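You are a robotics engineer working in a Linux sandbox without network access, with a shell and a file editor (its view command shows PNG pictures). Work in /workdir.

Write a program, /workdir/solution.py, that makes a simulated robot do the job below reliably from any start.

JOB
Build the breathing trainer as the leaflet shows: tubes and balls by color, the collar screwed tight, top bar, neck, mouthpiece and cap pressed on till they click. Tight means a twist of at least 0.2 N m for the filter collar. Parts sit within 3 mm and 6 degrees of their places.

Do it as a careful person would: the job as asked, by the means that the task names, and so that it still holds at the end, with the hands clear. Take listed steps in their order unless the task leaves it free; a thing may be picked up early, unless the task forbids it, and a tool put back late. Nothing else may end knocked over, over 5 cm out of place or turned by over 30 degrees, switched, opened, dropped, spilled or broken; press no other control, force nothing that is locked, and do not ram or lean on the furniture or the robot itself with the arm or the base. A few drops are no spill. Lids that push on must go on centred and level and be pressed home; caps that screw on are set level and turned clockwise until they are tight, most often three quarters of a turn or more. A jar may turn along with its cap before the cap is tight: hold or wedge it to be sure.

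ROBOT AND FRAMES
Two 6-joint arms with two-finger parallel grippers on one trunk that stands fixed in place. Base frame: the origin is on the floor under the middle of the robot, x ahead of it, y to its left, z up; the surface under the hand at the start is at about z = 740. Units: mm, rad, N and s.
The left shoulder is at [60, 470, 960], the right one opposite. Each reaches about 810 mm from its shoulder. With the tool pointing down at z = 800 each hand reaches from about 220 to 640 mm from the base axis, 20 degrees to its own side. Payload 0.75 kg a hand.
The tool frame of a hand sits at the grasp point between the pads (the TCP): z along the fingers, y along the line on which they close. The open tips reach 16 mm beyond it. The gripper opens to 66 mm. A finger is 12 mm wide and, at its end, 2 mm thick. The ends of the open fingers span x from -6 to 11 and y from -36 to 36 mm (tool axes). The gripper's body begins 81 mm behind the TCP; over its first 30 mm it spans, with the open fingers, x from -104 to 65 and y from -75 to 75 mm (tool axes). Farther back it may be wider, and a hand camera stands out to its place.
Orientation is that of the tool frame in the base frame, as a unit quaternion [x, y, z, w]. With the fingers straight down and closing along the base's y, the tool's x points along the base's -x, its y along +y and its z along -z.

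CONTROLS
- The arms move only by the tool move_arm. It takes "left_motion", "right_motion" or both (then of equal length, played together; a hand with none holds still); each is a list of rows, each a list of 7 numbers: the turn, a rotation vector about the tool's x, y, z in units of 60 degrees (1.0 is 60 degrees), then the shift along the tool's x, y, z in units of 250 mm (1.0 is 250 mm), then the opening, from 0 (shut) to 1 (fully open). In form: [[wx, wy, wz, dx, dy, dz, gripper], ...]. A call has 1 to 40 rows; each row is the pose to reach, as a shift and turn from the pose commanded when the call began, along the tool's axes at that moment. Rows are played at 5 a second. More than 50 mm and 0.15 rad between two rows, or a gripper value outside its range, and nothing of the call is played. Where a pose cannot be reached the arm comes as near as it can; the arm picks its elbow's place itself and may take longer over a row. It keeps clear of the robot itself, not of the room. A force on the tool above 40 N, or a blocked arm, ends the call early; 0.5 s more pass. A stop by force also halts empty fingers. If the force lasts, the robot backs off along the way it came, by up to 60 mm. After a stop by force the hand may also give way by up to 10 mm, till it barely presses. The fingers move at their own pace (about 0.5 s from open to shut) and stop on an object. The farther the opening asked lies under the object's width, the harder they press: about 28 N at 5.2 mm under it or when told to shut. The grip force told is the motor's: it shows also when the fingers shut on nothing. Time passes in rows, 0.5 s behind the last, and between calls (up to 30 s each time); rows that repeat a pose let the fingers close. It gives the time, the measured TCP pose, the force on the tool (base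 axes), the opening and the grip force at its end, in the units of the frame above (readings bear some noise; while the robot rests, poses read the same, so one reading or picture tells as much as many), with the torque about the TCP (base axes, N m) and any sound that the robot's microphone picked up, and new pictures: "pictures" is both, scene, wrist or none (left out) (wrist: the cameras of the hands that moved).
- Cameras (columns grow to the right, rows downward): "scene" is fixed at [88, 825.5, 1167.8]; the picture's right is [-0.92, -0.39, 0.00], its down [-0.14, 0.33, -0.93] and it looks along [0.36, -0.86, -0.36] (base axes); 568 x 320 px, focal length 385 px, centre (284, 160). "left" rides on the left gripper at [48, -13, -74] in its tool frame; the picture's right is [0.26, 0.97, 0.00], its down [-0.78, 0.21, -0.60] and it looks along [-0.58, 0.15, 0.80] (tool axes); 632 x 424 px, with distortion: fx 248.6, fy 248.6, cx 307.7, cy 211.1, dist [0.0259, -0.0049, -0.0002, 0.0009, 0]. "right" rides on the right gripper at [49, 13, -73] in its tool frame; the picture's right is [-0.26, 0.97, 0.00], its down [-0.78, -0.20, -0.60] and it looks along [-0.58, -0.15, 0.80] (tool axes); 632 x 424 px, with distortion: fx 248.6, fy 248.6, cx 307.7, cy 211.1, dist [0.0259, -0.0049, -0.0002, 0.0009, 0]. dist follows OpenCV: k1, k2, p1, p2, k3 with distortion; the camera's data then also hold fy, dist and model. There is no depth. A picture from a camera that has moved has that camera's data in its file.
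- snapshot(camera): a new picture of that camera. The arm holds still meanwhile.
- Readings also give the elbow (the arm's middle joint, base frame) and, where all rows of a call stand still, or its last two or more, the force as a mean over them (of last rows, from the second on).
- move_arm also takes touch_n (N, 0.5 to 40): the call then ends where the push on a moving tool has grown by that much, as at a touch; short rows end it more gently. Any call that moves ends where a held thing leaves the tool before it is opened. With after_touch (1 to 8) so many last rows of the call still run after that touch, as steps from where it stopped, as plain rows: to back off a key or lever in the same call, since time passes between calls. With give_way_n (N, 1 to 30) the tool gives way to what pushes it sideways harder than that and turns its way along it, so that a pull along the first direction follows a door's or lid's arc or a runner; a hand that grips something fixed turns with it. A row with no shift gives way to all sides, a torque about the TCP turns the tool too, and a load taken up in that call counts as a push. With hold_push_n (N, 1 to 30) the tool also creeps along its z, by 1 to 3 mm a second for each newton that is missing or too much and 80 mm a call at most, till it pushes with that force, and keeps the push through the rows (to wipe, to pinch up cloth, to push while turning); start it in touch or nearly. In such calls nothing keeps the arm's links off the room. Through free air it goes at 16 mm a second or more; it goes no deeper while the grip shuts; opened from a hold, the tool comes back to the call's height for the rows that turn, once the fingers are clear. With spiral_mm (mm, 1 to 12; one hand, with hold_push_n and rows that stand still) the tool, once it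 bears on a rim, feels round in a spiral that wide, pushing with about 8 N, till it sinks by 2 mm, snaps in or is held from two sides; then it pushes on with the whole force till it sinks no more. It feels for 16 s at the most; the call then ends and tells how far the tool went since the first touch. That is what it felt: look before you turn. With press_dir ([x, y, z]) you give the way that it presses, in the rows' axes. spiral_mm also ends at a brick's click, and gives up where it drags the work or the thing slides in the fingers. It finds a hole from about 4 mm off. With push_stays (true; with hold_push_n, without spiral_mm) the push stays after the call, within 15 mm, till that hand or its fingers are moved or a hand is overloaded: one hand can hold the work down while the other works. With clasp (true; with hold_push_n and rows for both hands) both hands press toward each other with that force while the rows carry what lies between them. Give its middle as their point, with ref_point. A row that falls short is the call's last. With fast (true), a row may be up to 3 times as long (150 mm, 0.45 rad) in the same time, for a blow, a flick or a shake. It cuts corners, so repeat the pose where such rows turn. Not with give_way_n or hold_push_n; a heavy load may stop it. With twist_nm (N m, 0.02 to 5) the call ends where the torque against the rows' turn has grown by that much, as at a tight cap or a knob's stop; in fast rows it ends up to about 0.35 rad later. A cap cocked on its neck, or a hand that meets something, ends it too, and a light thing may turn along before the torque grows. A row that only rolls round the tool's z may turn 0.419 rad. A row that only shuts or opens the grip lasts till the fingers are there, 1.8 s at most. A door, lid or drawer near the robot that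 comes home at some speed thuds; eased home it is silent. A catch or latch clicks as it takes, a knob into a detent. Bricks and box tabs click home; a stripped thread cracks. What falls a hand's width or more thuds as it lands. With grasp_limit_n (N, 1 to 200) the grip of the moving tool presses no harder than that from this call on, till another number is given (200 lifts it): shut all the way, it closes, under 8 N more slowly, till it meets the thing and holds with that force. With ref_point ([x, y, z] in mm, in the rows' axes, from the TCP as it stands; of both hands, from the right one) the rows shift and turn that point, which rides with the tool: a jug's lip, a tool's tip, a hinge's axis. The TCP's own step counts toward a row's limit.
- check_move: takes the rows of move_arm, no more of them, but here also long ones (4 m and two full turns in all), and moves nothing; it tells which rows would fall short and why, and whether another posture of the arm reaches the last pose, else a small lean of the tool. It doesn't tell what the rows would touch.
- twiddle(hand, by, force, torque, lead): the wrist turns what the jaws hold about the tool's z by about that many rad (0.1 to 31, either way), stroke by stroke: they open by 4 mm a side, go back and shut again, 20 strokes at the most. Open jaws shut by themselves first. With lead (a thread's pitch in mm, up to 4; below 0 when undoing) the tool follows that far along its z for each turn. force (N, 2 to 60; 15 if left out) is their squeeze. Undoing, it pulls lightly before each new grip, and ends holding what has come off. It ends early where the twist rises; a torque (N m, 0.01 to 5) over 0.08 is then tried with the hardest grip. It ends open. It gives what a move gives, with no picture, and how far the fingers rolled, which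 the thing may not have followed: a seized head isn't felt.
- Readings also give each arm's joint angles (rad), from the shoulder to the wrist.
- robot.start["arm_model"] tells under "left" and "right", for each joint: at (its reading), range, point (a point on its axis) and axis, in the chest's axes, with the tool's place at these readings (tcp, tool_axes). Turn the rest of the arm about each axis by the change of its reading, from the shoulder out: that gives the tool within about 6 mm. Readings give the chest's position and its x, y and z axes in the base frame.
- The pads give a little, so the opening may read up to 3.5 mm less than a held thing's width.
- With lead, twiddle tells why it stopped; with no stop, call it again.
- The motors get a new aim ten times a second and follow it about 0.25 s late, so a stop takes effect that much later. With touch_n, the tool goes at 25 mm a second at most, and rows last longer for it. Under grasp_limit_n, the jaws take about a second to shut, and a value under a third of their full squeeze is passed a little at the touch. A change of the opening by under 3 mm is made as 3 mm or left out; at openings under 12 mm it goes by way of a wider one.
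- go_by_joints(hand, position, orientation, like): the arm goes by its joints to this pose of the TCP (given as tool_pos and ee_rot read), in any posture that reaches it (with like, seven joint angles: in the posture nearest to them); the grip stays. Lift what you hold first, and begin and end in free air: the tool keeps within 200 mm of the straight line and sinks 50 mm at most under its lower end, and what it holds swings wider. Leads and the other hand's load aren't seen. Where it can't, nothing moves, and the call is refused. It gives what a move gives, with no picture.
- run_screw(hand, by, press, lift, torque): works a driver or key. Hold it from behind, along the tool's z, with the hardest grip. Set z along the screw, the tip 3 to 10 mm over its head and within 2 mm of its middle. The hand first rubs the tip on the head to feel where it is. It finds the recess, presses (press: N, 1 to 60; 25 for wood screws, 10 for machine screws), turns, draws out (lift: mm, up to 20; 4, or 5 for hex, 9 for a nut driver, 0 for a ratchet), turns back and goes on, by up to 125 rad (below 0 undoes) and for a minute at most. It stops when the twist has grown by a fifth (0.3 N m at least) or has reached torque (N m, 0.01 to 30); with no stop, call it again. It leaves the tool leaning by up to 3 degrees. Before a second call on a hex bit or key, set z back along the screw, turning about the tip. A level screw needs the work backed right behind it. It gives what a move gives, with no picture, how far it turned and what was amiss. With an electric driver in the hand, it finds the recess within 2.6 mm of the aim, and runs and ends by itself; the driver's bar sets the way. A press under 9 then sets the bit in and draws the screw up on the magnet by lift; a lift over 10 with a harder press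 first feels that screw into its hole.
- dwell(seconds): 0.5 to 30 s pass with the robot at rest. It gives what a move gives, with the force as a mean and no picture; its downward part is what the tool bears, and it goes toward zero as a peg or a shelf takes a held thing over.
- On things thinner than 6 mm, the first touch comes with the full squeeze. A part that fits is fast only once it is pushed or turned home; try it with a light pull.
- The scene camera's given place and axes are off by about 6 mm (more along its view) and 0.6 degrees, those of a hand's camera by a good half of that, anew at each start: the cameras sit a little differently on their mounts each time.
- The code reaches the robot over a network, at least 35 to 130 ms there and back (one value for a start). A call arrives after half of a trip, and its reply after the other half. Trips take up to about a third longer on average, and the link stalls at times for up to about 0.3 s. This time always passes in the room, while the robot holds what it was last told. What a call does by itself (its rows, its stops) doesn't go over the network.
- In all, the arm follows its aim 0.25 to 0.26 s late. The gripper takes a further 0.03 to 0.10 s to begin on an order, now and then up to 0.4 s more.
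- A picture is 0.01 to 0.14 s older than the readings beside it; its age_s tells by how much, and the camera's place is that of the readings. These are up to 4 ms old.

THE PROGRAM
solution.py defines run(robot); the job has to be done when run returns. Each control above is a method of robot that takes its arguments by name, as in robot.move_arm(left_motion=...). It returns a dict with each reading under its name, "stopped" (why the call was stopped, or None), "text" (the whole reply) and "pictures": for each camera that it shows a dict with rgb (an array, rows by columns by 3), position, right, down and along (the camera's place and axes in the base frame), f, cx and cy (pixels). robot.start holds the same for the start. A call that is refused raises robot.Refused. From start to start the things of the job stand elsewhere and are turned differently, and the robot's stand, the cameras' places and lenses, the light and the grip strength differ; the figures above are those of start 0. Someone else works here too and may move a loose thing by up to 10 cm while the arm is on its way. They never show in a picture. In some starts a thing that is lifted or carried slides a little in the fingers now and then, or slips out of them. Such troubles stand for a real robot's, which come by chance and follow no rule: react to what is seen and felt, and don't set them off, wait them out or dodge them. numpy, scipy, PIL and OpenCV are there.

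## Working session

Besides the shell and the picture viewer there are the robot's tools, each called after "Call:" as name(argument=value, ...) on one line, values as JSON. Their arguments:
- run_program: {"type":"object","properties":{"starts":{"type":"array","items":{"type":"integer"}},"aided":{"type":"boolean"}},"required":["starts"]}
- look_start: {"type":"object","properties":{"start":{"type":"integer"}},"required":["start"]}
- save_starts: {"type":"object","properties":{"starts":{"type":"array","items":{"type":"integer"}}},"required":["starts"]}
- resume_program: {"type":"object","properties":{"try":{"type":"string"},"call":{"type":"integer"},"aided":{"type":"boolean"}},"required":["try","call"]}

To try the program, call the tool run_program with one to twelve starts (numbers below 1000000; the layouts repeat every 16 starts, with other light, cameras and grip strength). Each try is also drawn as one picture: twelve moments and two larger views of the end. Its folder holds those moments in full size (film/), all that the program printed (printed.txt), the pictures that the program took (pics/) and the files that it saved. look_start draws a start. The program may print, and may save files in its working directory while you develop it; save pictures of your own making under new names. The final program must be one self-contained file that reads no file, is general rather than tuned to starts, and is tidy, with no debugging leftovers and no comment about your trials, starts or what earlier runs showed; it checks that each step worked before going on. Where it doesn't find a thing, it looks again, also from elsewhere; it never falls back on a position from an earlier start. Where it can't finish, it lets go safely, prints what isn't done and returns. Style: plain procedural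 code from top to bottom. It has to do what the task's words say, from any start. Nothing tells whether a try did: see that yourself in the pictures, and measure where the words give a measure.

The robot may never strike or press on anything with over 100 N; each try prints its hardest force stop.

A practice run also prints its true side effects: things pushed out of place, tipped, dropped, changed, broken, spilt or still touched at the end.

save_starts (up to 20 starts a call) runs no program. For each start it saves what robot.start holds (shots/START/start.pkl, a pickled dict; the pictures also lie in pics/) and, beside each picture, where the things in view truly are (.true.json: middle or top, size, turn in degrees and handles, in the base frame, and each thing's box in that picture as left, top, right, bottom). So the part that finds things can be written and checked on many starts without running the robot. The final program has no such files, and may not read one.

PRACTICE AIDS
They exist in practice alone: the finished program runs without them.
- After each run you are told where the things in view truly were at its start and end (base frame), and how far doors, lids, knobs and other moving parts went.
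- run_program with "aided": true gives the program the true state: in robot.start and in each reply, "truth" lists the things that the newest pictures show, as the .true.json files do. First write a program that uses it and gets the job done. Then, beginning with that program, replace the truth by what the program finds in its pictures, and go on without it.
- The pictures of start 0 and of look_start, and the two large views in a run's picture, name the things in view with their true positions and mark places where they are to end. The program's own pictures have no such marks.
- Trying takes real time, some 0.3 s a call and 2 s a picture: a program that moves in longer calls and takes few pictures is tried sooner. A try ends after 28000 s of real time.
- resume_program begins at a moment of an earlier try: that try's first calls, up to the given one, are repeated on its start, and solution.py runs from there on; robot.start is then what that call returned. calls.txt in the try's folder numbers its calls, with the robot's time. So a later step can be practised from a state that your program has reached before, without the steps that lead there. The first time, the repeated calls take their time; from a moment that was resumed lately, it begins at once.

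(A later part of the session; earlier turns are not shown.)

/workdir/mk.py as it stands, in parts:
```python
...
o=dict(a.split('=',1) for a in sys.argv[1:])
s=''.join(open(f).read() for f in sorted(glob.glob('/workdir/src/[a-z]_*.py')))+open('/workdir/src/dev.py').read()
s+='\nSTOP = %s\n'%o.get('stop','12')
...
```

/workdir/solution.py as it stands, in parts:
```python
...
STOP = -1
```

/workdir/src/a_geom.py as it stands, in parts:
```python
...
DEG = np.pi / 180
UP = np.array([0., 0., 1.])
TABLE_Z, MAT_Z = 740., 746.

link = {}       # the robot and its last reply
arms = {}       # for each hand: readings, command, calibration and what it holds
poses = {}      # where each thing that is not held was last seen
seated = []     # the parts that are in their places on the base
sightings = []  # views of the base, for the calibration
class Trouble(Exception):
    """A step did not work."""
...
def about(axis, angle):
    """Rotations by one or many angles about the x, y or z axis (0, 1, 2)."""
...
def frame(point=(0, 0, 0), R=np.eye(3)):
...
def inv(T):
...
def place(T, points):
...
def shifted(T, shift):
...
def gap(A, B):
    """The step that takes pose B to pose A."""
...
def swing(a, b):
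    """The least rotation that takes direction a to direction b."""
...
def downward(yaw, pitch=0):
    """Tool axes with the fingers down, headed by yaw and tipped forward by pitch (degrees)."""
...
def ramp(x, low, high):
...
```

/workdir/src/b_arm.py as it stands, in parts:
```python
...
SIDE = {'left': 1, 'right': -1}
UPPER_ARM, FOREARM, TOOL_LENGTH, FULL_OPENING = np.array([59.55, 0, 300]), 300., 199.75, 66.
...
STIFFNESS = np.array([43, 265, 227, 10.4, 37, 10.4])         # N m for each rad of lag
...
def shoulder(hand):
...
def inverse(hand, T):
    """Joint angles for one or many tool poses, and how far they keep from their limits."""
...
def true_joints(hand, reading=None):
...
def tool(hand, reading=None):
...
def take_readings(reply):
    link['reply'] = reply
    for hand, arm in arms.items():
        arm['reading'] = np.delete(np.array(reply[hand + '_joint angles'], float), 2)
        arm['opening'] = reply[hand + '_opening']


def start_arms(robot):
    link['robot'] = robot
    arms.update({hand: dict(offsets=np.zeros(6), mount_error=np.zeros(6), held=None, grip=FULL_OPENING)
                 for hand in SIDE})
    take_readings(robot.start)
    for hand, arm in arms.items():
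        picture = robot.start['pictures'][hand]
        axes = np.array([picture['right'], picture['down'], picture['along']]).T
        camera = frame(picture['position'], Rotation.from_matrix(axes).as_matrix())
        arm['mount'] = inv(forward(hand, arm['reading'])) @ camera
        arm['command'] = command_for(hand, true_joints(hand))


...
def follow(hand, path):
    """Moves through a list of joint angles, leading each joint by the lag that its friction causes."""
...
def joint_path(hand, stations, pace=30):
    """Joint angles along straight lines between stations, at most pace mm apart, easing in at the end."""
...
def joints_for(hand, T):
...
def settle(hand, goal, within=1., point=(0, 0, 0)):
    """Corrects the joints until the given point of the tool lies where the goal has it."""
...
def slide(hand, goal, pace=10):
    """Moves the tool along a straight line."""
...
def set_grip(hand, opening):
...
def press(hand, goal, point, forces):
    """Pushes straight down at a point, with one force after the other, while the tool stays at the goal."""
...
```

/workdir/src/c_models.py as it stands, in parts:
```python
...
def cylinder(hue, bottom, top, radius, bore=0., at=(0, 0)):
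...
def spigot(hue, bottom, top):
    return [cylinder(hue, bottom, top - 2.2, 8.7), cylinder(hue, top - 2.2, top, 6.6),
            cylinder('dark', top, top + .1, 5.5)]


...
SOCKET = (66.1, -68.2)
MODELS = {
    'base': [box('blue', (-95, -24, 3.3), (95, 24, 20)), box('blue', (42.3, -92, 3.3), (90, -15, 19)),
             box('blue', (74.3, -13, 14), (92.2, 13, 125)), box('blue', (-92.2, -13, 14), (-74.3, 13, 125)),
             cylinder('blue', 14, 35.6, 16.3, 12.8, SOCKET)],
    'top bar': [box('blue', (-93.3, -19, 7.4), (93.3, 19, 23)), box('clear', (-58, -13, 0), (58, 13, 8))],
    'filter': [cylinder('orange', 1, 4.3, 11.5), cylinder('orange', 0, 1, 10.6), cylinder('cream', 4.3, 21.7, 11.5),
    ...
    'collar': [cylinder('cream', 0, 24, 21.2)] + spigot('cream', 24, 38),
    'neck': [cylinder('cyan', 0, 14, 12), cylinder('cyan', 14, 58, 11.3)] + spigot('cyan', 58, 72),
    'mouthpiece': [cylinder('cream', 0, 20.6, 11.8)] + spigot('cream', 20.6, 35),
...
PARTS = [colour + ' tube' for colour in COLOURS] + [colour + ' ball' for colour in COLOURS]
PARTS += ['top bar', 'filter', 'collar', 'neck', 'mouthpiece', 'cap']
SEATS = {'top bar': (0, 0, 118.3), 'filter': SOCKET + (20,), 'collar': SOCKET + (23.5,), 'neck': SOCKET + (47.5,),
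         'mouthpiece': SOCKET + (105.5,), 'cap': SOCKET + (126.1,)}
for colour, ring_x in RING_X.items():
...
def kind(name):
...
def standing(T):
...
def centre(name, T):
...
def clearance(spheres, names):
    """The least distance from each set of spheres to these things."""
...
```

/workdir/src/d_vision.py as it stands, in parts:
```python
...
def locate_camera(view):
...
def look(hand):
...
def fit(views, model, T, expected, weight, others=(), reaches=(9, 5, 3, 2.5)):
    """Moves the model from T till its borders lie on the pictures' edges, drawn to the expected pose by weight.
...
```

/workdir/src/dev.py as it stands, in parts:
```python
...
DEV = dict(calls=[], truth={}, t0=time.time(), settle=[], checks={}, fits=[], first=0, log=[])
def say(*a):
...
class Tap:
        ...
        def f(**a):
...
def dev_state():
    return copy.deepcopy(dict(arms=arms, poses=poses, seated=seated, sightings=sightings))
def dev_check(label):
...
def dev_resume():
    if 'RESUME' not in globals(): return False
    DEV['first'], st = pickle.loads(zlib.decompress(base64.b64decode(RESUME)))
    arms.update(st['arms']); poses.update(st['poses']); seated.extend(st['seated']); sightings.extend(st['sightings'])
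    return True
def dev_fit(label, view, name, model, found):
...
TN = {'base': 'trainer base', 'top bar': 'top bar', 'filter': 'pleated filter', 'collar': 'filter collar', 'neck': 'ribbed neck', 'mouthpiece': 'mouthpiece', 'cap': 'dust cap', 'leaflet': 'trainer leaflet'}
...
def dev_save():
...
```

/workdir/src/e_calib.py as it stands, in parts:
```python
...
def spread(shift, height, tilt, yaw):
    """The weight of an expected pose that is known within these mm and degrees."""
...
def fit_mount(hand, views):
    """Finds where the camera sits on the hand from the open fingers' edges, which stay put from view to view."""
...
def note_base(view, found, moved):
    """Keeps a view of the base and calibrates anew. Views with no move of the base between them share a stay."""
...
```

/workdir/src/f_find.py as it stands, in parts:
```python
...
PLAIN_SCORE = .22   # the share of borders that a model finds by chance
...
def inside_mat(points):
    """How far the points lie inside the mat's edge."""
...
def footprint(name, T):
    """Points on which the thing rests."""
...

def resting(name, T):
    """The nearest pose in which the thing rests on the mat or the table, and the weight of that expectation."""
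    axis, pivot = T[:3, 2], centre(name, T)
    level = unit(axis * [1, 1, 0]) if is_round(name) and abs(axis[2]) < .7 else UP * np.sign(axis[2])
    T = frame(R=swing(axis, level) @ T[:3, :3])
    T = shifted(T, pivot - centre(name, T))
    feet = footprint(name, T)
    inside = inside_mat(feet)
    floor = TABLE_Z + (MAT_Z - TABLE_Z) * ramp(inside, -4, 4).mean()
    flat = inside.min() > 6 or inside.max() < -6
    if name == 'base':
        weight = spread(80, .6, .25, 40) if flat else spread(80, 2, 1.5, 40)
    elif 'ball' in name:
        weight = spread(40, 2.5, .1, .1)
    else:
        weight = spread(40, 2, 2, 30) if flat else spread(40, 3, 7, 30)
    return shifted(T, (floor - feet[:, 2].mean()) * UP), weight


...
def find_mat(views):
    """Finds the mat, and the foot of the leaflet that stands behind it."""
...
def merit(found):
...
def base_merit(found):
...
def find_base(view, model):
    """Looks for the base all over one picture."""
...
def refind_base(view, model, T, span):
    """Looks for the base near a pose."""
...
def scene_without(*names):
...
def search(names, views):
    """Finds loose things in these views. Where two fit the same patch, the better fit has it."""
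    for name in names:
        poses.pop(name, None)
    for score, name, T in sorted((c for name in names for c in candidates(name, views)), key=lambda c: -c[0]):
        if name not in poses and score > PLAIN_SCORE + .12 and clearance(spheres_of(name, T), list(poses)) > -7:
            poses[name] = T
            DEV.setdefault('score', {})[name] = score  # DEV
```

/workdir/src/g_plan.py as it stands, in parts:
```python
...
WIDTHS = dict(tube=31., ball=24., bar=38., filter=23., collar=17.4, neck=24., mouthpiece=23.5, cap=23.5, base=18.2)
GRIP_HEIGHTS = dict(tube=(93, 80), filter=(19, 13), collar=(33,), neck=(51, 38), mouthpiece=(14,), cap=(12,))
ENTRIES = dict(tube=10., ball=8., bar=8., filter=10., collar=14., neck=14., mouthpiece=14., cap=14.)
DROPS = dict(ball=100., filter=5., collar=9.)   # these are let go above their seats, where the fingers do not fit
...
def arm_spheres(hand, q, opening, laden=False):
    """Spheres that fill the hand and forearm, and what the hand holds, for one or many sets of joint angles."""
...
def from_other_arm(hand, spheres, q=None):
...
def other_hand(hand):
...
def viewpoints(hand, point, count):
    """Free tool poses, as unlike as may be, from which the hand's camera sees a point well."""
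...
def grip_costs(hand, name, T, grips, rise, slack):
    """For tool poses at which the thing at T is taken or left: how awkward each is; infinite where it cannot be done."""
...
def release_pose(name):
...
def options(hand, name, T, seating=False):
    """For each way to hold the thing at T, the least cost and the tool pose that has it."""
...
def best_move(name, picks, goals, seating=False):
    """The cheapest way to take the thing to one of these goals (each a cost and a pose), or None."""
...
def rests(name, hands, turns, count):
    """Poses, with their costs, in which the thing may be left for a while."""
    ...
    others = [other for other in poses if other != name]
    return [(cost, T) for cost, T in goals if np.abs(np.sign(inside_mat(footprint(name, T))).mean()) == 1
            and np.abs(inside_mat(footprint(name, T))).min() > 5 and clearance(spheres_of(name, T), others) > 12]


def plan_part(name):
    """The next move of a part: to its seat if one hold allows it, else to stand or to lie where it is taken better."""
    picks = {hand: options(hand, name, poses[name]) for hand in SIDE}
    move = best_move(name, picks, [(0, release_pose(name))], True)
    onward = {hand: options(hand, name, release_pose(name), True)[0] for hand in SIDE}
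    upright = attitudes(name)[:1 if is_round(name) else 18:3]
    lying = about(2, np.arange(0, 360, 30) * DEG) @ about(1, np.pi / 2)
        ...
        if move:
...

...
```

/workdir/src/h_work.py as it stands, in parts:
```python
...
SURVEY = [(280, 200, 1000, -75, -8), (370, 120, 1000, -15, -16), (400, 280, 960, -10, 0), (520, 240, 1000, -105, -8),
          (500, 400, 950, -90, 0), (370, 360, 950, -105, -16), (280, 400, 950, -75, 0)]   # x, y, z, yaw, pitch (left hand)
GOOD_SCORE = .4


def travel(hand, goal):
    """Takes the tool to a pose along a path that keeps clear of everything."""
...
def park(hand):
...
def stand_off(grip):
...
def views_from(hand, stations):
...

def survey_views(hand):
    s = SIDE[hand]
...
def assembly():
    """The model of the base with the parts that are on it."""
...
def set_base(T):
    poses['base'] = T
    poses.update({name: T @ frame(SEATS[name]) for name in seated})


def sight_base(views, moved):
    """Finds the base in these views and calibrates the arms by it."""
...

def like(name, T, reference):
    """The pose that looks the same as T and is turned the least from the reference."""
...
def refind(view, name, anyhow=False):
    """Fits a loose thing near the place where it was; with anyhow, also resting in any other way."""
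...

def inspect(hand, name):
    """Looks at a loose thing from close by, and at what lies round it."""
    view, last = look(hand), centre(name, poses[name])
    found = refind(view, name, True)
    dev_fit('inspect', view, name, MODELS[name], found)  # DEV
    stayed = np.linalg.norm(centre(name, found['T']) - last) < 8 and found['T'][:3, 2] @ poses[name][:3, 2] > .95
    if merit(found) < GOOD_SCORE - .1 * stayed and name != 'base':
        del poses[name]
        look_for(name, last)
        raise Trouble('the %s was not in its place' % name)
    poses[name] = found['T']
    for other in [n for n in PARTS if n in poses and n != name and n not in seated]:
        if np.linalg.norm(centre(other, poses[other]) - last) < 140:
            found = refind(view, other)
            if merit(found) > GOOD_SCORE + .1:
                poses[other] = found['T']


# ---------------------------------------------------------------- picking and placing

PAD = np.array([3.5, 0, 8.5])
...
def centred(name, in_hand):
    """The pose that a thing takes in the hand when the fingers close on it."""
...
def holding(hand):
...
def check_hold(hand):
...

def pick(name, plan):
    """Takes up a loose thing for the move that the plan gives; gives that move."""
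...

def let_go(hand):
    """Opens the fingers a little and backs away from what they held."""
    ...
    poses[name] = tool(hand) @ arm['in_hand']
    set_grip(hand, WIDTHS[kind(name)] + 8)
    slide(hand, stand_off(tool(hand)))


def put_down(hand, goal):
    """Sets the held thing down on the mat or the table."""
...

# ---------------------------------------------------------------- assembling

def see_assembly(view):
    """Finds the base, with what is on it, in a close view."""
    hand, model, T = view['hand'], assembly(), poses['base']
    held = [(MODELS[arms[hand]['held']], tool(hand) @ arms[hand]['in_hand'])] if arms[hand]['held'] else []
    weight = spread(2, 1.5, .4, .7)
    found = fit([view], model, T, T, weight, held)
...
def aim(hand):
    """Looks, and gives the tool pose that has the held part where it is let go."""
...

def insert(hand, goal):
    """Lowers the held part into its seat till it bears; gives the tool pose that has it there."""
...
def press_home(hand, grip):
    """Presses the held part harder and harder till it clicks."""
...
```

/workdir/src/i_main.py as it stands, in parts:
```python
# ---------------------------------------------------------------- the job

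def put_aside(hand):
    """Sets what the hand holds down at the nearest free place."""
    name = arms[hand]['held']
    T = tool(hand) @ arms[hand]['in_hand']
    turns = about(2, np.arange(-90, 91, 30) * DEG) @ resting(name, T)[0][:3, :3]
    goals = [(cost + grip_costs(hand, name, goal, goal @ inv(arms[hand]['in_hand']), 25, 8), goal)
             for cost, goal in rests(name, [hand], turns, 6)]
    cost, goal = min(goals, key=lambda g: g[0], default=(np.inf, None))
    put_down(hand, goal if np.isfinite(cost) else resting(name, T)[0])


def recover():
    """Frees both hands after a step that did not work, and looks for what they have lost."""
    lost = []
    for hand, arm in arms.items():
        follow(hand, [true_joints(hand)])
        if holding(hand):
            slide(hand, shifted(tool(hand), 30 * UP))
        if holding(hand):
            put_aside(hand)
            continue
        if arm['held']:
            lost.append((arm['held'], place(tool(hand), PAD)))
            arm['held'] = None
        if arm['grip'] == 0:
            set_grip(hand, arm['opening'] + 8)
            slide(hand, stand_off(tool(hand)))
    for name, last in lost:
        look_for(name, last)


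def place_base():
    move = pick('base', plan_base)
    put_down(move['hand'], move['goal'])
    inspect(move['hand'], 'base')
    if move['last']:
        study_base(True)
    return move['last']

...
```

View /workdir/v/a.png

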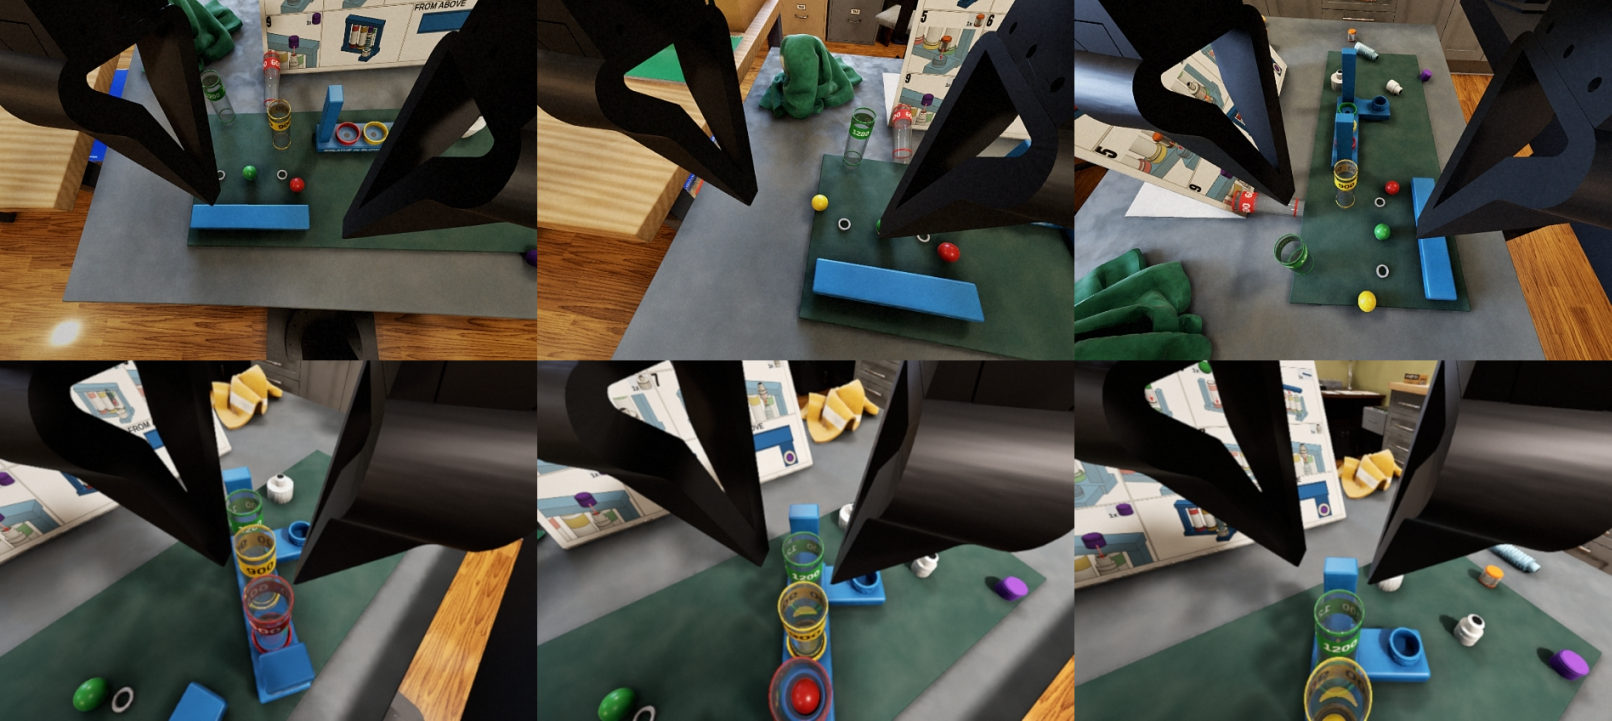

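```bash
cd /workdir && cp -r src old/src_1845 && python - <<'E'
def sub(f,pairs):
    s=open(f).read()
    for a,b in pairs:
        assert a in s,(f,a)
        s=s.replace(a,b)
    open(f,'w').write(s)
sub('src/a_geom.py',[("""link = {}       # the robot and its last reply
""","""link = {}       # the robot, its last reply and the number of clicks heard
"""),("""seated = []  ""","""astray = {}     # for each thing that is lost, a point near which it was
seated = []  """)])
sub('src/b_arm.py',[("""    link['reply'] = reply
""","""    link['reply'] = reply
    link['clicks'] += any(line.startswith('heard') and ('snap' in line or 'click' in line) for line in reply['text'].splitlines())
"""),("    link['robot'] = robot\n","    link.update(robot=robot, clicks=0)\n")])
sub('src/c_models.py',[("[cylinder('cyan', 0, 14, 12), cylinder('cyan', 14, 58, 11.3)] + spigot('cyan', 58, 72)","[cylinder('cyan', 0, 15, 12.6), cylinder('cyan', 15, 60, 12)] + spigot('cyan', 60, 72)"),
("SOCKET + (23.5,), 'neck': SOCKET + (47.5,)","SOCKET + (24,), 'neck': SOCKET + (49,)"),("SOCKET + (105.5,), 'cap': SOCKET + (126.1,)","SOCKET + (109,), 'cap': SOCKET + (130,)"),
("top - 2.2, 8.7), cylinder(hue, top - 2.2, top, 6.6)","top - 2.2, 8.6), cylinder(hue, top - 2.2, top, 6.4)")])
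sub('src/g_plan.py',[("tube=(93, 80)","tube=(93, 80, 52, 25)"),
("""    move = best_move(name, picks, [(0, release_pose(name))], True)
""","""    move = best_move(name, picks, [(0, release_pose(name))], True) if on_level(name, poses[name], 1) else None
"""),
("""if np.abs(np.sign(inside_mat(footprint(name, T))).mean()) == 1
            and np.abs(inside_mat(footprint(name, T))).min() > 5 and clearance""","""if on_level(name, T, 5) and clearance""")])
sub('src/f_find.py',[("""def resting(name, T):""","""def on_level(name, T, margin):
    \"\"\"Whether the thing rests wholly on the mat or wholly beside it.\"\"\"
    inside = inside_mat(footprint(name, T))
    return inside.min() > margin or inside.max() < -margin


def resting(name, T):"""),
("""    inside = inside_mat(feet)
    floor = TABLE_Z + (MAT_Z - TABLE_Z) * ramp(inside, -4, 4).mean()
    flat = inside.min() > 6 or inside.max() < -6
""","""    floor = TABLE_Z + (MAT_Z - TABLE_Z) * ramp(inside_mat(feet), -4, 4).mean()
    flat = on_level(name, T, 6)
""")])
s=open('src/h_work.py').read()
a=s.index("def sight_base"); b=s.index("def like(")
s=s[:a]+'''def seat_of(name):
    return poses['base'] @ frame(SEATS[name])


def sight_base(views, moved):
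    """Finds the base in these views and calibrates the arms by it; tells whether any of them shows it."""
    count = len(sightings)
    for view in views:
        found = refind_base(locate_camera(view), assembly(), poses['base'], 50)
        if found['score'] > .5 and found['count'] > 120:
            note_base(view, found, moved and len(sightings) == count)
            set_base(sightings[-1]['stay']['T'])
        dev_fit('sight', view, 'base', assembly(), found)  # DEV
    for view in views:
        locate_camera(view)
    return len(sightings) > count


def spot_base(views):
    """Looks for the base all over these views; tells whether it is there."""
    fits = [(found, view) for view in views for found in find_base(view, assembly()) if found['score'] > .5 and found['count'] > 120]
    if not fits:
        return False
    found, best = max(fits, key=lambda f: base_merit(f[0]))
    set_base(found['T'])
    return sight_base(sorted(views, key=lambda view: (view['hand'] != best['hand'], np.abs(view['reading'] - best['reading']).sum())), True)


def study_base(moved):
    """Takes close views of the base with both hands, and gives them."""
    views = []
    for hand in sorted(SIDE, key=lambda hand: abs(tool(hand)[1, 3])):
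        close = views_around(hand, place(poses['base'], (10, -20, 30)))
        if not (sight_base(close, moved) or spot_base(close) or spot_base(survey_views(hand))) and views and moved:
            raise Trouble('the base is not in sight')
        moved = moved and not any(s['reading'] is view['reading'] for s in sightings for view in close)
        views += close
    return [locate_camera(view) for view in views]


def survey():
    """Looks the table over and finds the mat, the leaflet, the base and the parts."""
    views = []
    for hand in SIDE:
        views += survey_views(hand)
        fit_mount(hand, views[-len(SURVEY):])
    if not spot_base(views):
        raise Trouble('the base is not in sight')
    find_mat(views)
    views += study_base(False)
    find_mat([locate_camera(view) for view in views])
    if STOP < 0: return  # DEV
    search(PARTS, views)
    for name in PARTS: say('found', name, DEV['score'].get(name), *([centre(name, poses[name]) - DEV['truth'][TN[name]]['centre'], standing(poses[name]), DEV['truth'][TN[name]]['tilt']] if name in poses and TN[name] in DEV['truth'] else []))  # DEV


def shown_on_seat(views, name):
    """How well the two best of these views show the part in its place on the base."""
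    T = release_pose(name) if name == 'collar' and name not in seated else seat_of(name)
    others = [([solid for solid in model if solid['hue'] != 'clear'], pose) for model, pose in scene_without(name)]
    fits = [fit([view], MODELS[name], T, T, spread(1, 3 if name == 'collar' else 1, .5, .5), others, (4, 2.5)) for view in views]
    scores = [f['score'] * min(f['count'] / 12, 1) * (np.linalg.norm(gap(f['T'], T)[:2]) < 4) for f in fits]
    say('  on seat', name, np.round(np.array(scores) * 100), [f['count'] for f in fits])  # DEV
    return np.mean(sorted(scores)[-2:])


def look_for(name):
    """Finds a loose part: first round the place where it was, then all over the table."""
    last, views = astray.get(name), []
    hands = sorted(SIDE, key=lambda hand: 0 if last is None else np.linalg.norm(shoulder(hand) - last))
    for hand, close in [(hands[0], True)] * (last is not None) + [(hand, False) for hand in hands]:
        views += views_around(hand, np.r_[last[:2], MAT_Z]) if close else survey_views(hand)
        score = search([name], views) if views else 0
        say('  look for', name, hand, close, float(score), name in poses and centre(name, poses[name]), DEV['truth'].get(TN[name], {}).get('centre'))  # DEV
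        if score > SURE_SCORE:
            break
    if name not in poses:
        raise Trouble('the %s is not in sight' % name)


'''+s[b:]
a=s.index("def inspect("); b=s.index("# ---------------------------------------------------------------- picking")
s=s[:a]+'''def inspect(hand, name):
    """Looks at a loose thing from close by, and at what lies round it; tells whether it is there."""
    view, last = look(hand), centre(name, poses[name])
    found = refind(view, name, True)
    dev_fit('inspect', view, name, MODELS[name], found)  # DEV
    stayed = np.linalg.norm(centre(name, found['T']) - last) < 8 and found['T'][:3, 2] @ poses[name][:3, 2] > .95
    if merit(found) < GOOD_SCORE + .05 - .15 * stayed:
        return False
    poses[name] = found['T']
    for other in [n for n in PARTS if n in poses and n != name and n not in seated]:
        if np.linalg.norm(centre(other, poses[other]) - last) < 140:
            found = refind(view, other)
            if merit(found) > SURE_SCORE:
                poses[other] = found['T']
    return True


'''+s[b:]
s=s.replace("GOOD_SCORE = .4\n","GOOD_SCORE, SURE_SCORE = .4, .5\n")
s=s.replace('''def survey_views(hand):''','''def views_around(hand, point):
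    park(other_hand(hand))
    return views_from(hand, viewpoints(hand, point, 3))


def survey_views(hand):''')
s=s.replace("""    poses.update({name: T @ frame(SEATS[name]) for name in seated})""","""    poses.update({name: seat_of(name) for name in seated})""")
a=s.index("def pick("); b=s.index("def let_go(")
s=s[:a]+'''def reach_for(name, plan):
    """Brings a hand before a loose thing, wherever that lies by now; gives the planned move and the hold."""
    searched = False
    for _ in range(5):
        move = plan()
        if move is None:
            raise Trouble('no hand can take the %s' % name)
        say('MOVE', name, move['hand'], float(move['cost']), move['seating'], move['goal'][:3, 3])  # DEV
        hand, hold = move['hand'], inv(poses[name]) @ move['pick']
        before = grip_costs(hand, name, poses[name], move['pick'], 25, 14)
        park(other_hand(hand))
        arms[hand]['grip'] = min(WIDTHS[kind(name)] + 14, FULL_OPENING)
        travel(hand, stand_off(move['pick']))
        if not inspect(hand, name) and not searched:
            searched, astray[name] = True, centre(name, poses[name])
            study_base(True) if name == 'base' else look_for(name)
            continue
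        step, after = gap(poses[name] @ hold, move['pick']), grip_costs(hand, name, poses[name], poses[name] @ hold, 25, 14)
        if np.linalg.norm(step[:3]) < 12 and np.linalg.norm(step[3:]) < .25 and after < before + 1.2:
            return move, hold
    raise Trouble('the %s keeps changing its place' % name)


def pick(name, plan):
    """Takes up a loose thing for the move that the plan gives; gives that move."""
    move, hold = reach_for(name, plan)
    hand = move['hand']
    slide(hand, stand_off(poses[name] @ hold))
    settle(hand, stand_off(poses[name] @ hold), 2, PAD)
    slide(hand, poses[name] @ hold)
    view = look(hand)
    found = fit([view], MODELS[name], poses[name], poses[name], spread(1.5, 1, 1, 2), scene_without(name))
    dev_fit('at grip', view, name, MODELS[name], found); say('     moved', gap(found['T'], poses[name]) * [1, 1, 1, 57, 57, 57])  # DEV
    if merit(found) > GOOD_SCORE:
        poses[name] = found['T']
    settle(hand, poses[name] @ hold, 1.2, PAD)
    arms[hand].update(held=name, origin=poses[name], in_hand=centred(name, inv(tool(hand)) @ poses.pop(name)))
    set_grip(hand, 0)
    say('  grip', arms[hand]['opening'], link['reply'][hand + '_finger_force'])  # DEV
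    check_hold(hand)
    slide(hand, shifted(tool(hand), 25 * UP))
    check_hold(hand)
    return dict(move, goal=move['leave'] @ inv(hold))


def release(hand):
    """Takes the load off the hand, opens the fingers a little and backs away from what they held."""
    follow(hand, [true_joints(hand)])
    set_grip(hand, arms[hand]['opening'] + 9)
    slide(hand, stand_off(tool(hand)))


'''+s[b:]
s=s.replace("""    set_grip(hand, WIDTHS[kind(name)] + 8)
    slide(hand, stand_off(tool(hand)))


def put_down""","""    set_grip(hand, WIDTHS[kind(name)] + 8)
    slide(hand, stand_off(tool(hand)))


def put_down""")
a=s.index("def insert(")
s=s[:a]+'''def press_home(hand, grip, point):
    """Presses the held part harder and harder till it clicks."""
    clicks = link['clicks']
    for force in range(10, 36, 5):
        press(hand, grip, point, [force - 3, force - 1, force, force])
        say('  press', force, gap(tool(hand), grip) * [1, 1, 1, 57, 57, 57], link['reply'][hand + '_force'], arms[hand]['opening'])  # DEV
        if link['clicks'] > clicks:
            break
    press(hand, grip, point, np.linspace(force, 0, 6))
    say('  unloaded', gap(tool(hand), grip) * [1, 1, 1, 57, 57, 57], link['reply'][hand + '_force'])  # DEV


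def insert(hand, goal):
    """Lowers the held part into its seat and, if it is one that clicks, presses it till it does."""
    name, clicks = arms[hand]['held'], link['clicks']
    entry = ENTRIES[kind(name)]
    if name == 'top bar':
        travel(hand, shifted(goal, 35 * UP + 55 * poses['base'][:3, 1]) @ inv(arms[hand]['in_hand']))
        see_assembly(look(hand))
    travel(hand, shifted(goal, (entry + 14) * UP) @ inv(arms[hand]['in_hand']))
    for offset in BAR_OFFSETS if name == 'top bar' else OFFSETS:
        slide(hand, shifted(aim(hand), (entry + 4) * UP))
        grip = shifted(aim(hand), poses['base'][:3, :2] @ offset)
        tip = centre(name, arms[hand]['in_hand']) if kind(name) == 'ball' else arms[hand]['in_hand'][:3, 3]
        point = place(grip, tip)
        settle(hand, shifted(grip, (entry + 3) * UP), .6, tip)
        slide(hand, grip, 3)
        say('  lowered', place(tool(hand), tip) - point, link['reply'][hand + '_force'])  # DEV
        if kind(name) not in DROPS or place(tool(hand), tip)[2] > point[2] + 2:
            press(hand, grip, point, [2, 4, 4, 4, 0])
            say('  tried', place(tool(hand), tip) - point, link['reply'][hand + '_force'])  # DEV
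        check_hold(hand)
        entered = place(tool(hand), tip)[2] < point[2] + entry - 4
        if entered and name in CLICKING and link['clicks'] == clicks:
            press_home(hand, grip, point)
        if link['clicks'] > clicks if name in CLICKING else entered:
            return
        slide(hand, shifted(grip, (entry + 10) * UP))
    raise Trouble('the %s does not go home' % name)


def seat(hand, goal):
    """Puts the held part in its place, lets go of it and checks that it has stayed there."""
    name = arms[hand]['held']
    insert(hand, goal)
    if name == 'collar':
        arms[hand]['held'], poses[name] = None, frame(place(tool(hand), arms[hand]['in_hand'][:3, 3]))
        return screw_collar(hand)
    let_go(hand)
    seated.append(name)
    view = look(hand)
    see_assembly(view)
    T = seat_of(name); found = fit([view], MODELS[name], T, T, spread(3, 4, 3, .5), scene_without(name))  # DEV
    dev_fit('seated', view, name, MODELS[name], found); say('     off seat', gap(inv(poses['base']) @ found['T'], frame(SEATS[name])) * [1, 1, 1, 57, 57, 57], [DEV['truth'].get(TN[name], {}).get(k) for k in ('centre', 'foot_top_z', 'tilt')])  # DEV
    if kind(name) in ('tube', 'filter') and shown_on_seat([view], name) < PLAIN_SCORE + .1:
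        review()


def review():
    """Looks the assembly over from all sides; a part that is not in its place counts as loose again."""
    views = study_base(True)
    for name in seated[::-1]:
        if not (name == 'filter' and 'collar' in poses and on_socket('collar')) and shown_on_seat(views, name) < PLAIN_SCORE + .05:
            seated.remove(name)
            astray[name] = poses.pop(name)[:3, 3]
    return views


# ---------------------------------------------------------------- the collar

THREAD_PITCH = 3.1
TIGHT_TWIST, LEAST_TWIST = .48, .3      # N m on the wrist, its own friction included: to aim for, and if the pads slip
COLLAR_GRIP = 41.5                      # height of the tool above the collar's rim


def on_socket(name):
    offset = poses[name][:3, 3] - seat_of(name)[:3, 3]
    return np.hypot(*offset[:2]) < 8 and offset[2] > -8


def steady_base(hand, busy):
    """Grips the top bar, well clear of the other hand's postures, and bears down on it."""
    ways = [frame((x, 0, 15), downward(spin, lean)) @ frame(-PAD) for x in (-65, -45) for spin in (0, 180) for lean in (-20, 0, 20)]
    grips = poses['top bar'] @ np.array(ways)
    costs = grip_costs(hand, 'top bar', poses['top bar'], grips, 25, 14)
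    spheres = arm_spheres(hand, inverse(hand, grips)[0], FULL_OPENING)
    apart = np.min([from_other_arm(hand, spheres, q) for q in busy], 0)
    costs = np.where(apart > 5, costs + np.maximum(60 - apart, 0) / 8, np.inf)
    say('  steady', costs, apart)  # DEV
    if np.isinf(costs).all():
        return
    grip = grips[costs.argmin()]
    arms[hand]['grip'] = WIDTHS['bar'] + 14
    travel(hand, stand_off(grip))
    settle(hand, stand_off(grip), 2, PAD)
    slide(hand, grip)
    settle(hand, grip, 1.5, PAD)
    set_grip(hand, 0)
    if abs(arms[hand]['opening'] - WIDTHS['bar']) > 4:
        raise Trouble('the top bar is not in the fingers')
    press(hand, tool(hand), place(tool(hand), PAD), [3, 6, 8, 8])


def stroke_range(hand, grip):
    """The widest span of clockwise turns from this grip on the collar that keeps the hand clear of the base."""
    turns = np.arange(-150, 151, 2) * DEG
    q, margin = inverse(hand, grip @ frame(R=about(2, turns)))
    room = clearance(arm_spheres(hand, q, WIDTHS['collar'] + 8), [name for name in poses if name not in ('collar', 'mat')])
    blocked = (room < 1.5) | (margin < .03)
    first, last = max(turns[blocked & (turns < 0)], default=turns[0]), min(turns[blocked & (turns > 0)], default=turns[-1])
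    return min(first + 15 * DEG, 0), max(last - 15 * DEG, 0)


def twist(hand):
    """The wrist's clockwise torque, from how far it lags behind its command."""
    return -SIDE[hand] * (arms[hand]['command'] - arms[hand]['reading'])[5] * STIFFNESS[5]


def turn_collar(hand, sweep):
    """One clockwise stroke that follows the thread down; tells whether the collar got tight."""
    start, in_hand, angle, twists = poses['collar'], centred('collar', inv(tool(hand)) @ poses['collar']), 0, [0] * 4
    start = tool(hand) @ in_hand
    while angle < sweep and twists[-1] < TIGHT_TWIST and min(twists[-5:]) < LEAST_TWIST:
        angle = min(angle + (6 if twists[-1] > .2 else 20) * DEG, sweep)
        goal = frame(start[:3, 3] - angle / (2 * np.pi) * THREAD_PITCH * UP, about(2, -angle) @ start[:3, :3])
        press(hand, goal @ inv(in_hand), start[:3, 3], [3])
        poses['collar'] = frame(place(tool(hand), in_hand[:3, 3]))
        twists.append(twist(hand))
        say('   turn', int(angle / DEG), gap(tool(hand), goal @ inv(in_hand)) * [1, 1, 1, 57, 57, 57], link['reply'][hand + '_ft_torque'][2], link['reply']['left_ft_torque'][2], arms[hand]['opening'], 'twist', float(twists[-1]))  # DEV
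        if abs(arms[hand]['opening'] - WIDTHS['collar']) > 4:
            raise Trouble('the collar is not in the fingers')
    follow(hand, [true_joints(hand)])
    return twists[-1] >= TIGHT_TWIST or min(twists[-5:]) >= LEAST_TWIST


def grip_collar(hand, R):
    """Brings the open fingers, with the tool's axes R, round the spigot of the collar on the socket, and shuts them."""
    follow(hand, joint_path(hand, [true_joints(hand), joints_for(hand, frame(poses['collar'][:3, 3] + COLLAR_GRIP * UP, R))]))
    view = look(hand)
    found = fit([view], MODELS['collar'], poses['collar'], poses['collar'], spread(2, 2, .5, .5), scene_without('collar'))
    dev_fit('collar', view, 'collar', MODELS['collar'], found); say('  truth', [DEV['truth'].get(TN['collar'], {}).get(k) for k in ('centre', 'yaw', 'foot_top_z')], DEV['truth'].get(TN['base'], {}).get('yaw'))  # DEV
    if merit(found) > GOOD_SCORE:
        poses['collar'] = frame(found['T'][:3, 3])
    settle(hand, frame(poses['collar'][:3, 3] + COLLAR_GRIP * UP, R), .8, PAD)
    set_grip(hand, 0)


def retake_collar():
    """Grips the collar that sits on the socket but is not tight yet; gives the hand."""
    choices = [(options(hand, 'collar', release_pose('collar'), True), hand) for hand in SIDE]
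    (costs, grips), hand = min(choices, key=lambda choice: choice[0][0].min())
    if np.isinf(costs.min()):
        raise Trouble('no hand can take the collar')
    park(other_hand(hand))
    arms[hand]['grip'] = WIDTHS['collar'] + 14
    travel(hand, stand_off(grips[costs.argmin()]))
    see_assembly(look(hand))
    poses['collar'] = frame(release_pose('collar')[:3, 3] - 3 * UP)
    grip_collar(hand, grips[costs.argmin()][:3, :3])
    return hand


def screw_collar(hand):
    """Turns the gripped collar, stroke by stroke, till it is tight, while the other hand holds the base."""
    start = frame(seat_of('collar')[:3, 3] + COLLAR_GRIP * UP, swing(tool(hand)[:3, 2], -UP) @ tool(hand)[:3, :3])
    first, last = stroke_range(hand, start)
    say('  strokes', first / DEG, last / DEG)  # DEV
    steady_base(other_hand(hand), [joints_for(hand, start @ frame(R=about(2, angle))) for angle in (first, 0, last)])
    tight = turn_collar(hand, last)
    for _ in range(int(8 * np.pi / max(last - first, 1)) + 1):
        if tight:
            break
        set_grip(hand, WIDTHS['collar'] + 8)
        grip_collar(hand, start[:3, :3] @ about(2, first))
        tight = turn_collar(hand, last - first)
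    say('  collar ends', tight, poses['collar'][:3, 3] - seat_of('collar')[:3, 3])  # DEV
    if not tight or poses['collar'][2, 3] > seat_of('collar')[2, 3] + 5:
        raise Trouble('the collar does not get tight')
    seated.append('collar')
    for side in (other_hand(hand), hand):
        if arms[side]['grip'] == 0:
            release(side)
        if side != hand:
            park(side)
    see_assembly(look(hand))


'''
s=s.replace("""# ---------------------------------------------------------------- assembling
""","""# ---------------------------------------------------------------- assembling

CLICKING = ['top bar', 'neck', 'mouthpiece', 'cap']
OFFSETS = [(0, 0), (0, 0), (1.5, 0), (-.8, 1.3), (-.8, -1.3)]       # from the aim, try after try, in the base's axes
BAR_OFFSETS = [(0, 0), (-2.5, 0), (2.5, 0), (0, 2), (0, -2)]

""")
s=s.replace("start, in_hand, angle, twists = poses['collar'], centred(","in_hand, angle, twists = centred(")
open('src/h_work.py','w').write(s)
sub('src/f_find.py',[('''Where two fit the same patch, the better fit has it."""
''','''Where two fit the same patch, the better fit has it. Gives the best score."""
    best = 0
'''),("""            poses[name] = T
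            DEV.setdefault('score', {})[name] = score  # DEV
""","""            poses[name], best = T, max(best, score)
            DEV.setdefault('score', {})[name] = score  # DEV
    return best
""")])
open('src/i_main.py','w').write('''# ---------------------------------------------------------------- the job

def free_hands():
    """Puts back what a hand still carries, and lets go of what it only holds on to."""
    for hand, arm in arms.items():
        follow(hand, [true_joints(hand)])
        if holding(hand):
            slide(hand, shifted(tool(hand), 25 * UP))
        if holding(hand):
            put_down(hand, arm['origin'])
        elif arm['grip'] == 0:
            if arm['held']:
                astray[arm['held']], arm['held'] = place(tool(hand), PAD), None
            release(hand)
    if 'base' not in poses:
        set_base(resting('base', next(arm['origin'] for arm in arms.values() if arm.get('took') == 'base'))[0])


def recover():
    """After a step that did not work: frees the hands and looks how things stand."""
    free_hands()
    views = review()
    name = next((name for name in PARTS if name not in seated), None)
    if name in ('filter', 'collar') or name and kind(name) in ('tube', 'ball'):
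        if (name not in poses or on_socket(name)) and shown_on_seat(views, name) > SURE_SCORE:
            poses[name] = seat_of(name)
            seated.extend([name] * (name != 'collar'))


def place_base():
    """Moves the base towards its place for the work; tells whether it is there."""
    move = pick('base', plan_base)
    put_down(move['hand'], move['goal'])
    if move['last'] or not inspect(move['hand'], 'base'):
        study_base(True)
    return move['last'] and np.linalg.norm(gap(poses['base'], move['goal']) * (1, 1, 1, 100, 100, 100)) < 30


def move_part(name):
    """Moves a part to its seat, or to a better place for that."""
    if name not in poses:
        look_for(name)
    if name == 'collar' and on_socket(name):
        return screw_collar(retake_collar())
    move = pick(name, lambda: plan_part(name))
    (seat if move['seating'] else put_down)(move['hand'], move['goal'])
    if name == PARTS[PARTS.index('top bar') - 1] and name in seated or len(seated) == len(PARTS):
        review()


def build():
    """Does one step after the other; after one that did not work, it looks anew and goes on from what it sees."""
    placed, troubled, failures = bool(seated), False, 0
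    for _ in range(60):
        todo = [name for name in PARTS if name not in seated]
        todo = [name for name in todo if name in PARTS[:STOP]]  # DEV
        if not (todo or troubled) or failures > 5:
            return
        try:
            if troubled:
                recover()
            elif not placed:
                placed = place_base()
            else:
                move_part(todo[0])
                failures *= todo[0] not in seated
            troubled = False
            dev_check(str(todo[:1]) + ' %d' % len(seated))  # DEV
        except Trouble as trouble:
            say('TROUBLE', trouble)  # DEV
            print('Trying again, since', trouble)
            troubled, failures = True, failures + 1


def run(robot):
    start_arms(Tap(robot))
    try:
        if not dev_resume():
            survey()
            dev_check('survey')
            if STOP < 0: return dev_save()
        build()
        free_hands()
        for hand in SIDE:
            park(hand)
    except Exception:
        import traceback; say(traceback.format_exc()); print(traceback.format_exc()[-400:])
    print('left to do:', [name for name in PARTS if name not in seated])
    dev_save()


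''')
sub('src/i_main.py',[("""            if arm['held']:
                astray[arm['held']], arm['held'] = place(tool(hand), PAD), None
            release(hand)
    if 'base' not in poses:
        set_base(resting('base', next(arm['origin'] for arm in arms.values() if arm.get('took') == 'base'))[0])
""","""            if arm['held'] == 'base':
                poses['base'] = resting('base', tool(hand) @ arm['in_hand'])[0]
            astray[arm['held']], arm['held'] = place(tool(hand), PAD), None
            release(hand)
""")])
sub('src/dev.py',[("dict(arms=arms, poses=poses,","dict(arms=arms, poses=poses, astray=astray,"),("seated.extend(st['seated']);","seated.extend(st['seated']); astray.update(st.get('astray', {}));")])
E
./mk.py; printf '%s\n' "[6]" "[11]" "[12]" "[4]"| xargs -P2 -n1 python t13.py
```

```text
Traceback (most recent call last):
  File "/workdir/t13.py", line 21, in <module>
    D=load('runs/009_start17')
  File "<string>", line 8, in load
KeyError: 'first'
Traceback (most recent call last):
  File "/workdir/t13.py", line 21, in <module>
    D=load('runs/009_start17')
  File "<string>", line 8, in load
KeyError: 'first'
Traceback (most recent call last):
  File "/workdir/t13.py", line 21, in <module>
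    D=load('runs/009_start17')
  File "<string>", line 8, in load
KeyError: 'first'
Traceback (most recent call last):
  File "/workdir/t13.py", line 21, in <module>
    D=load('runs/009_start17')
  File "<string>", line 8, in load
KeyError: 'first'
```

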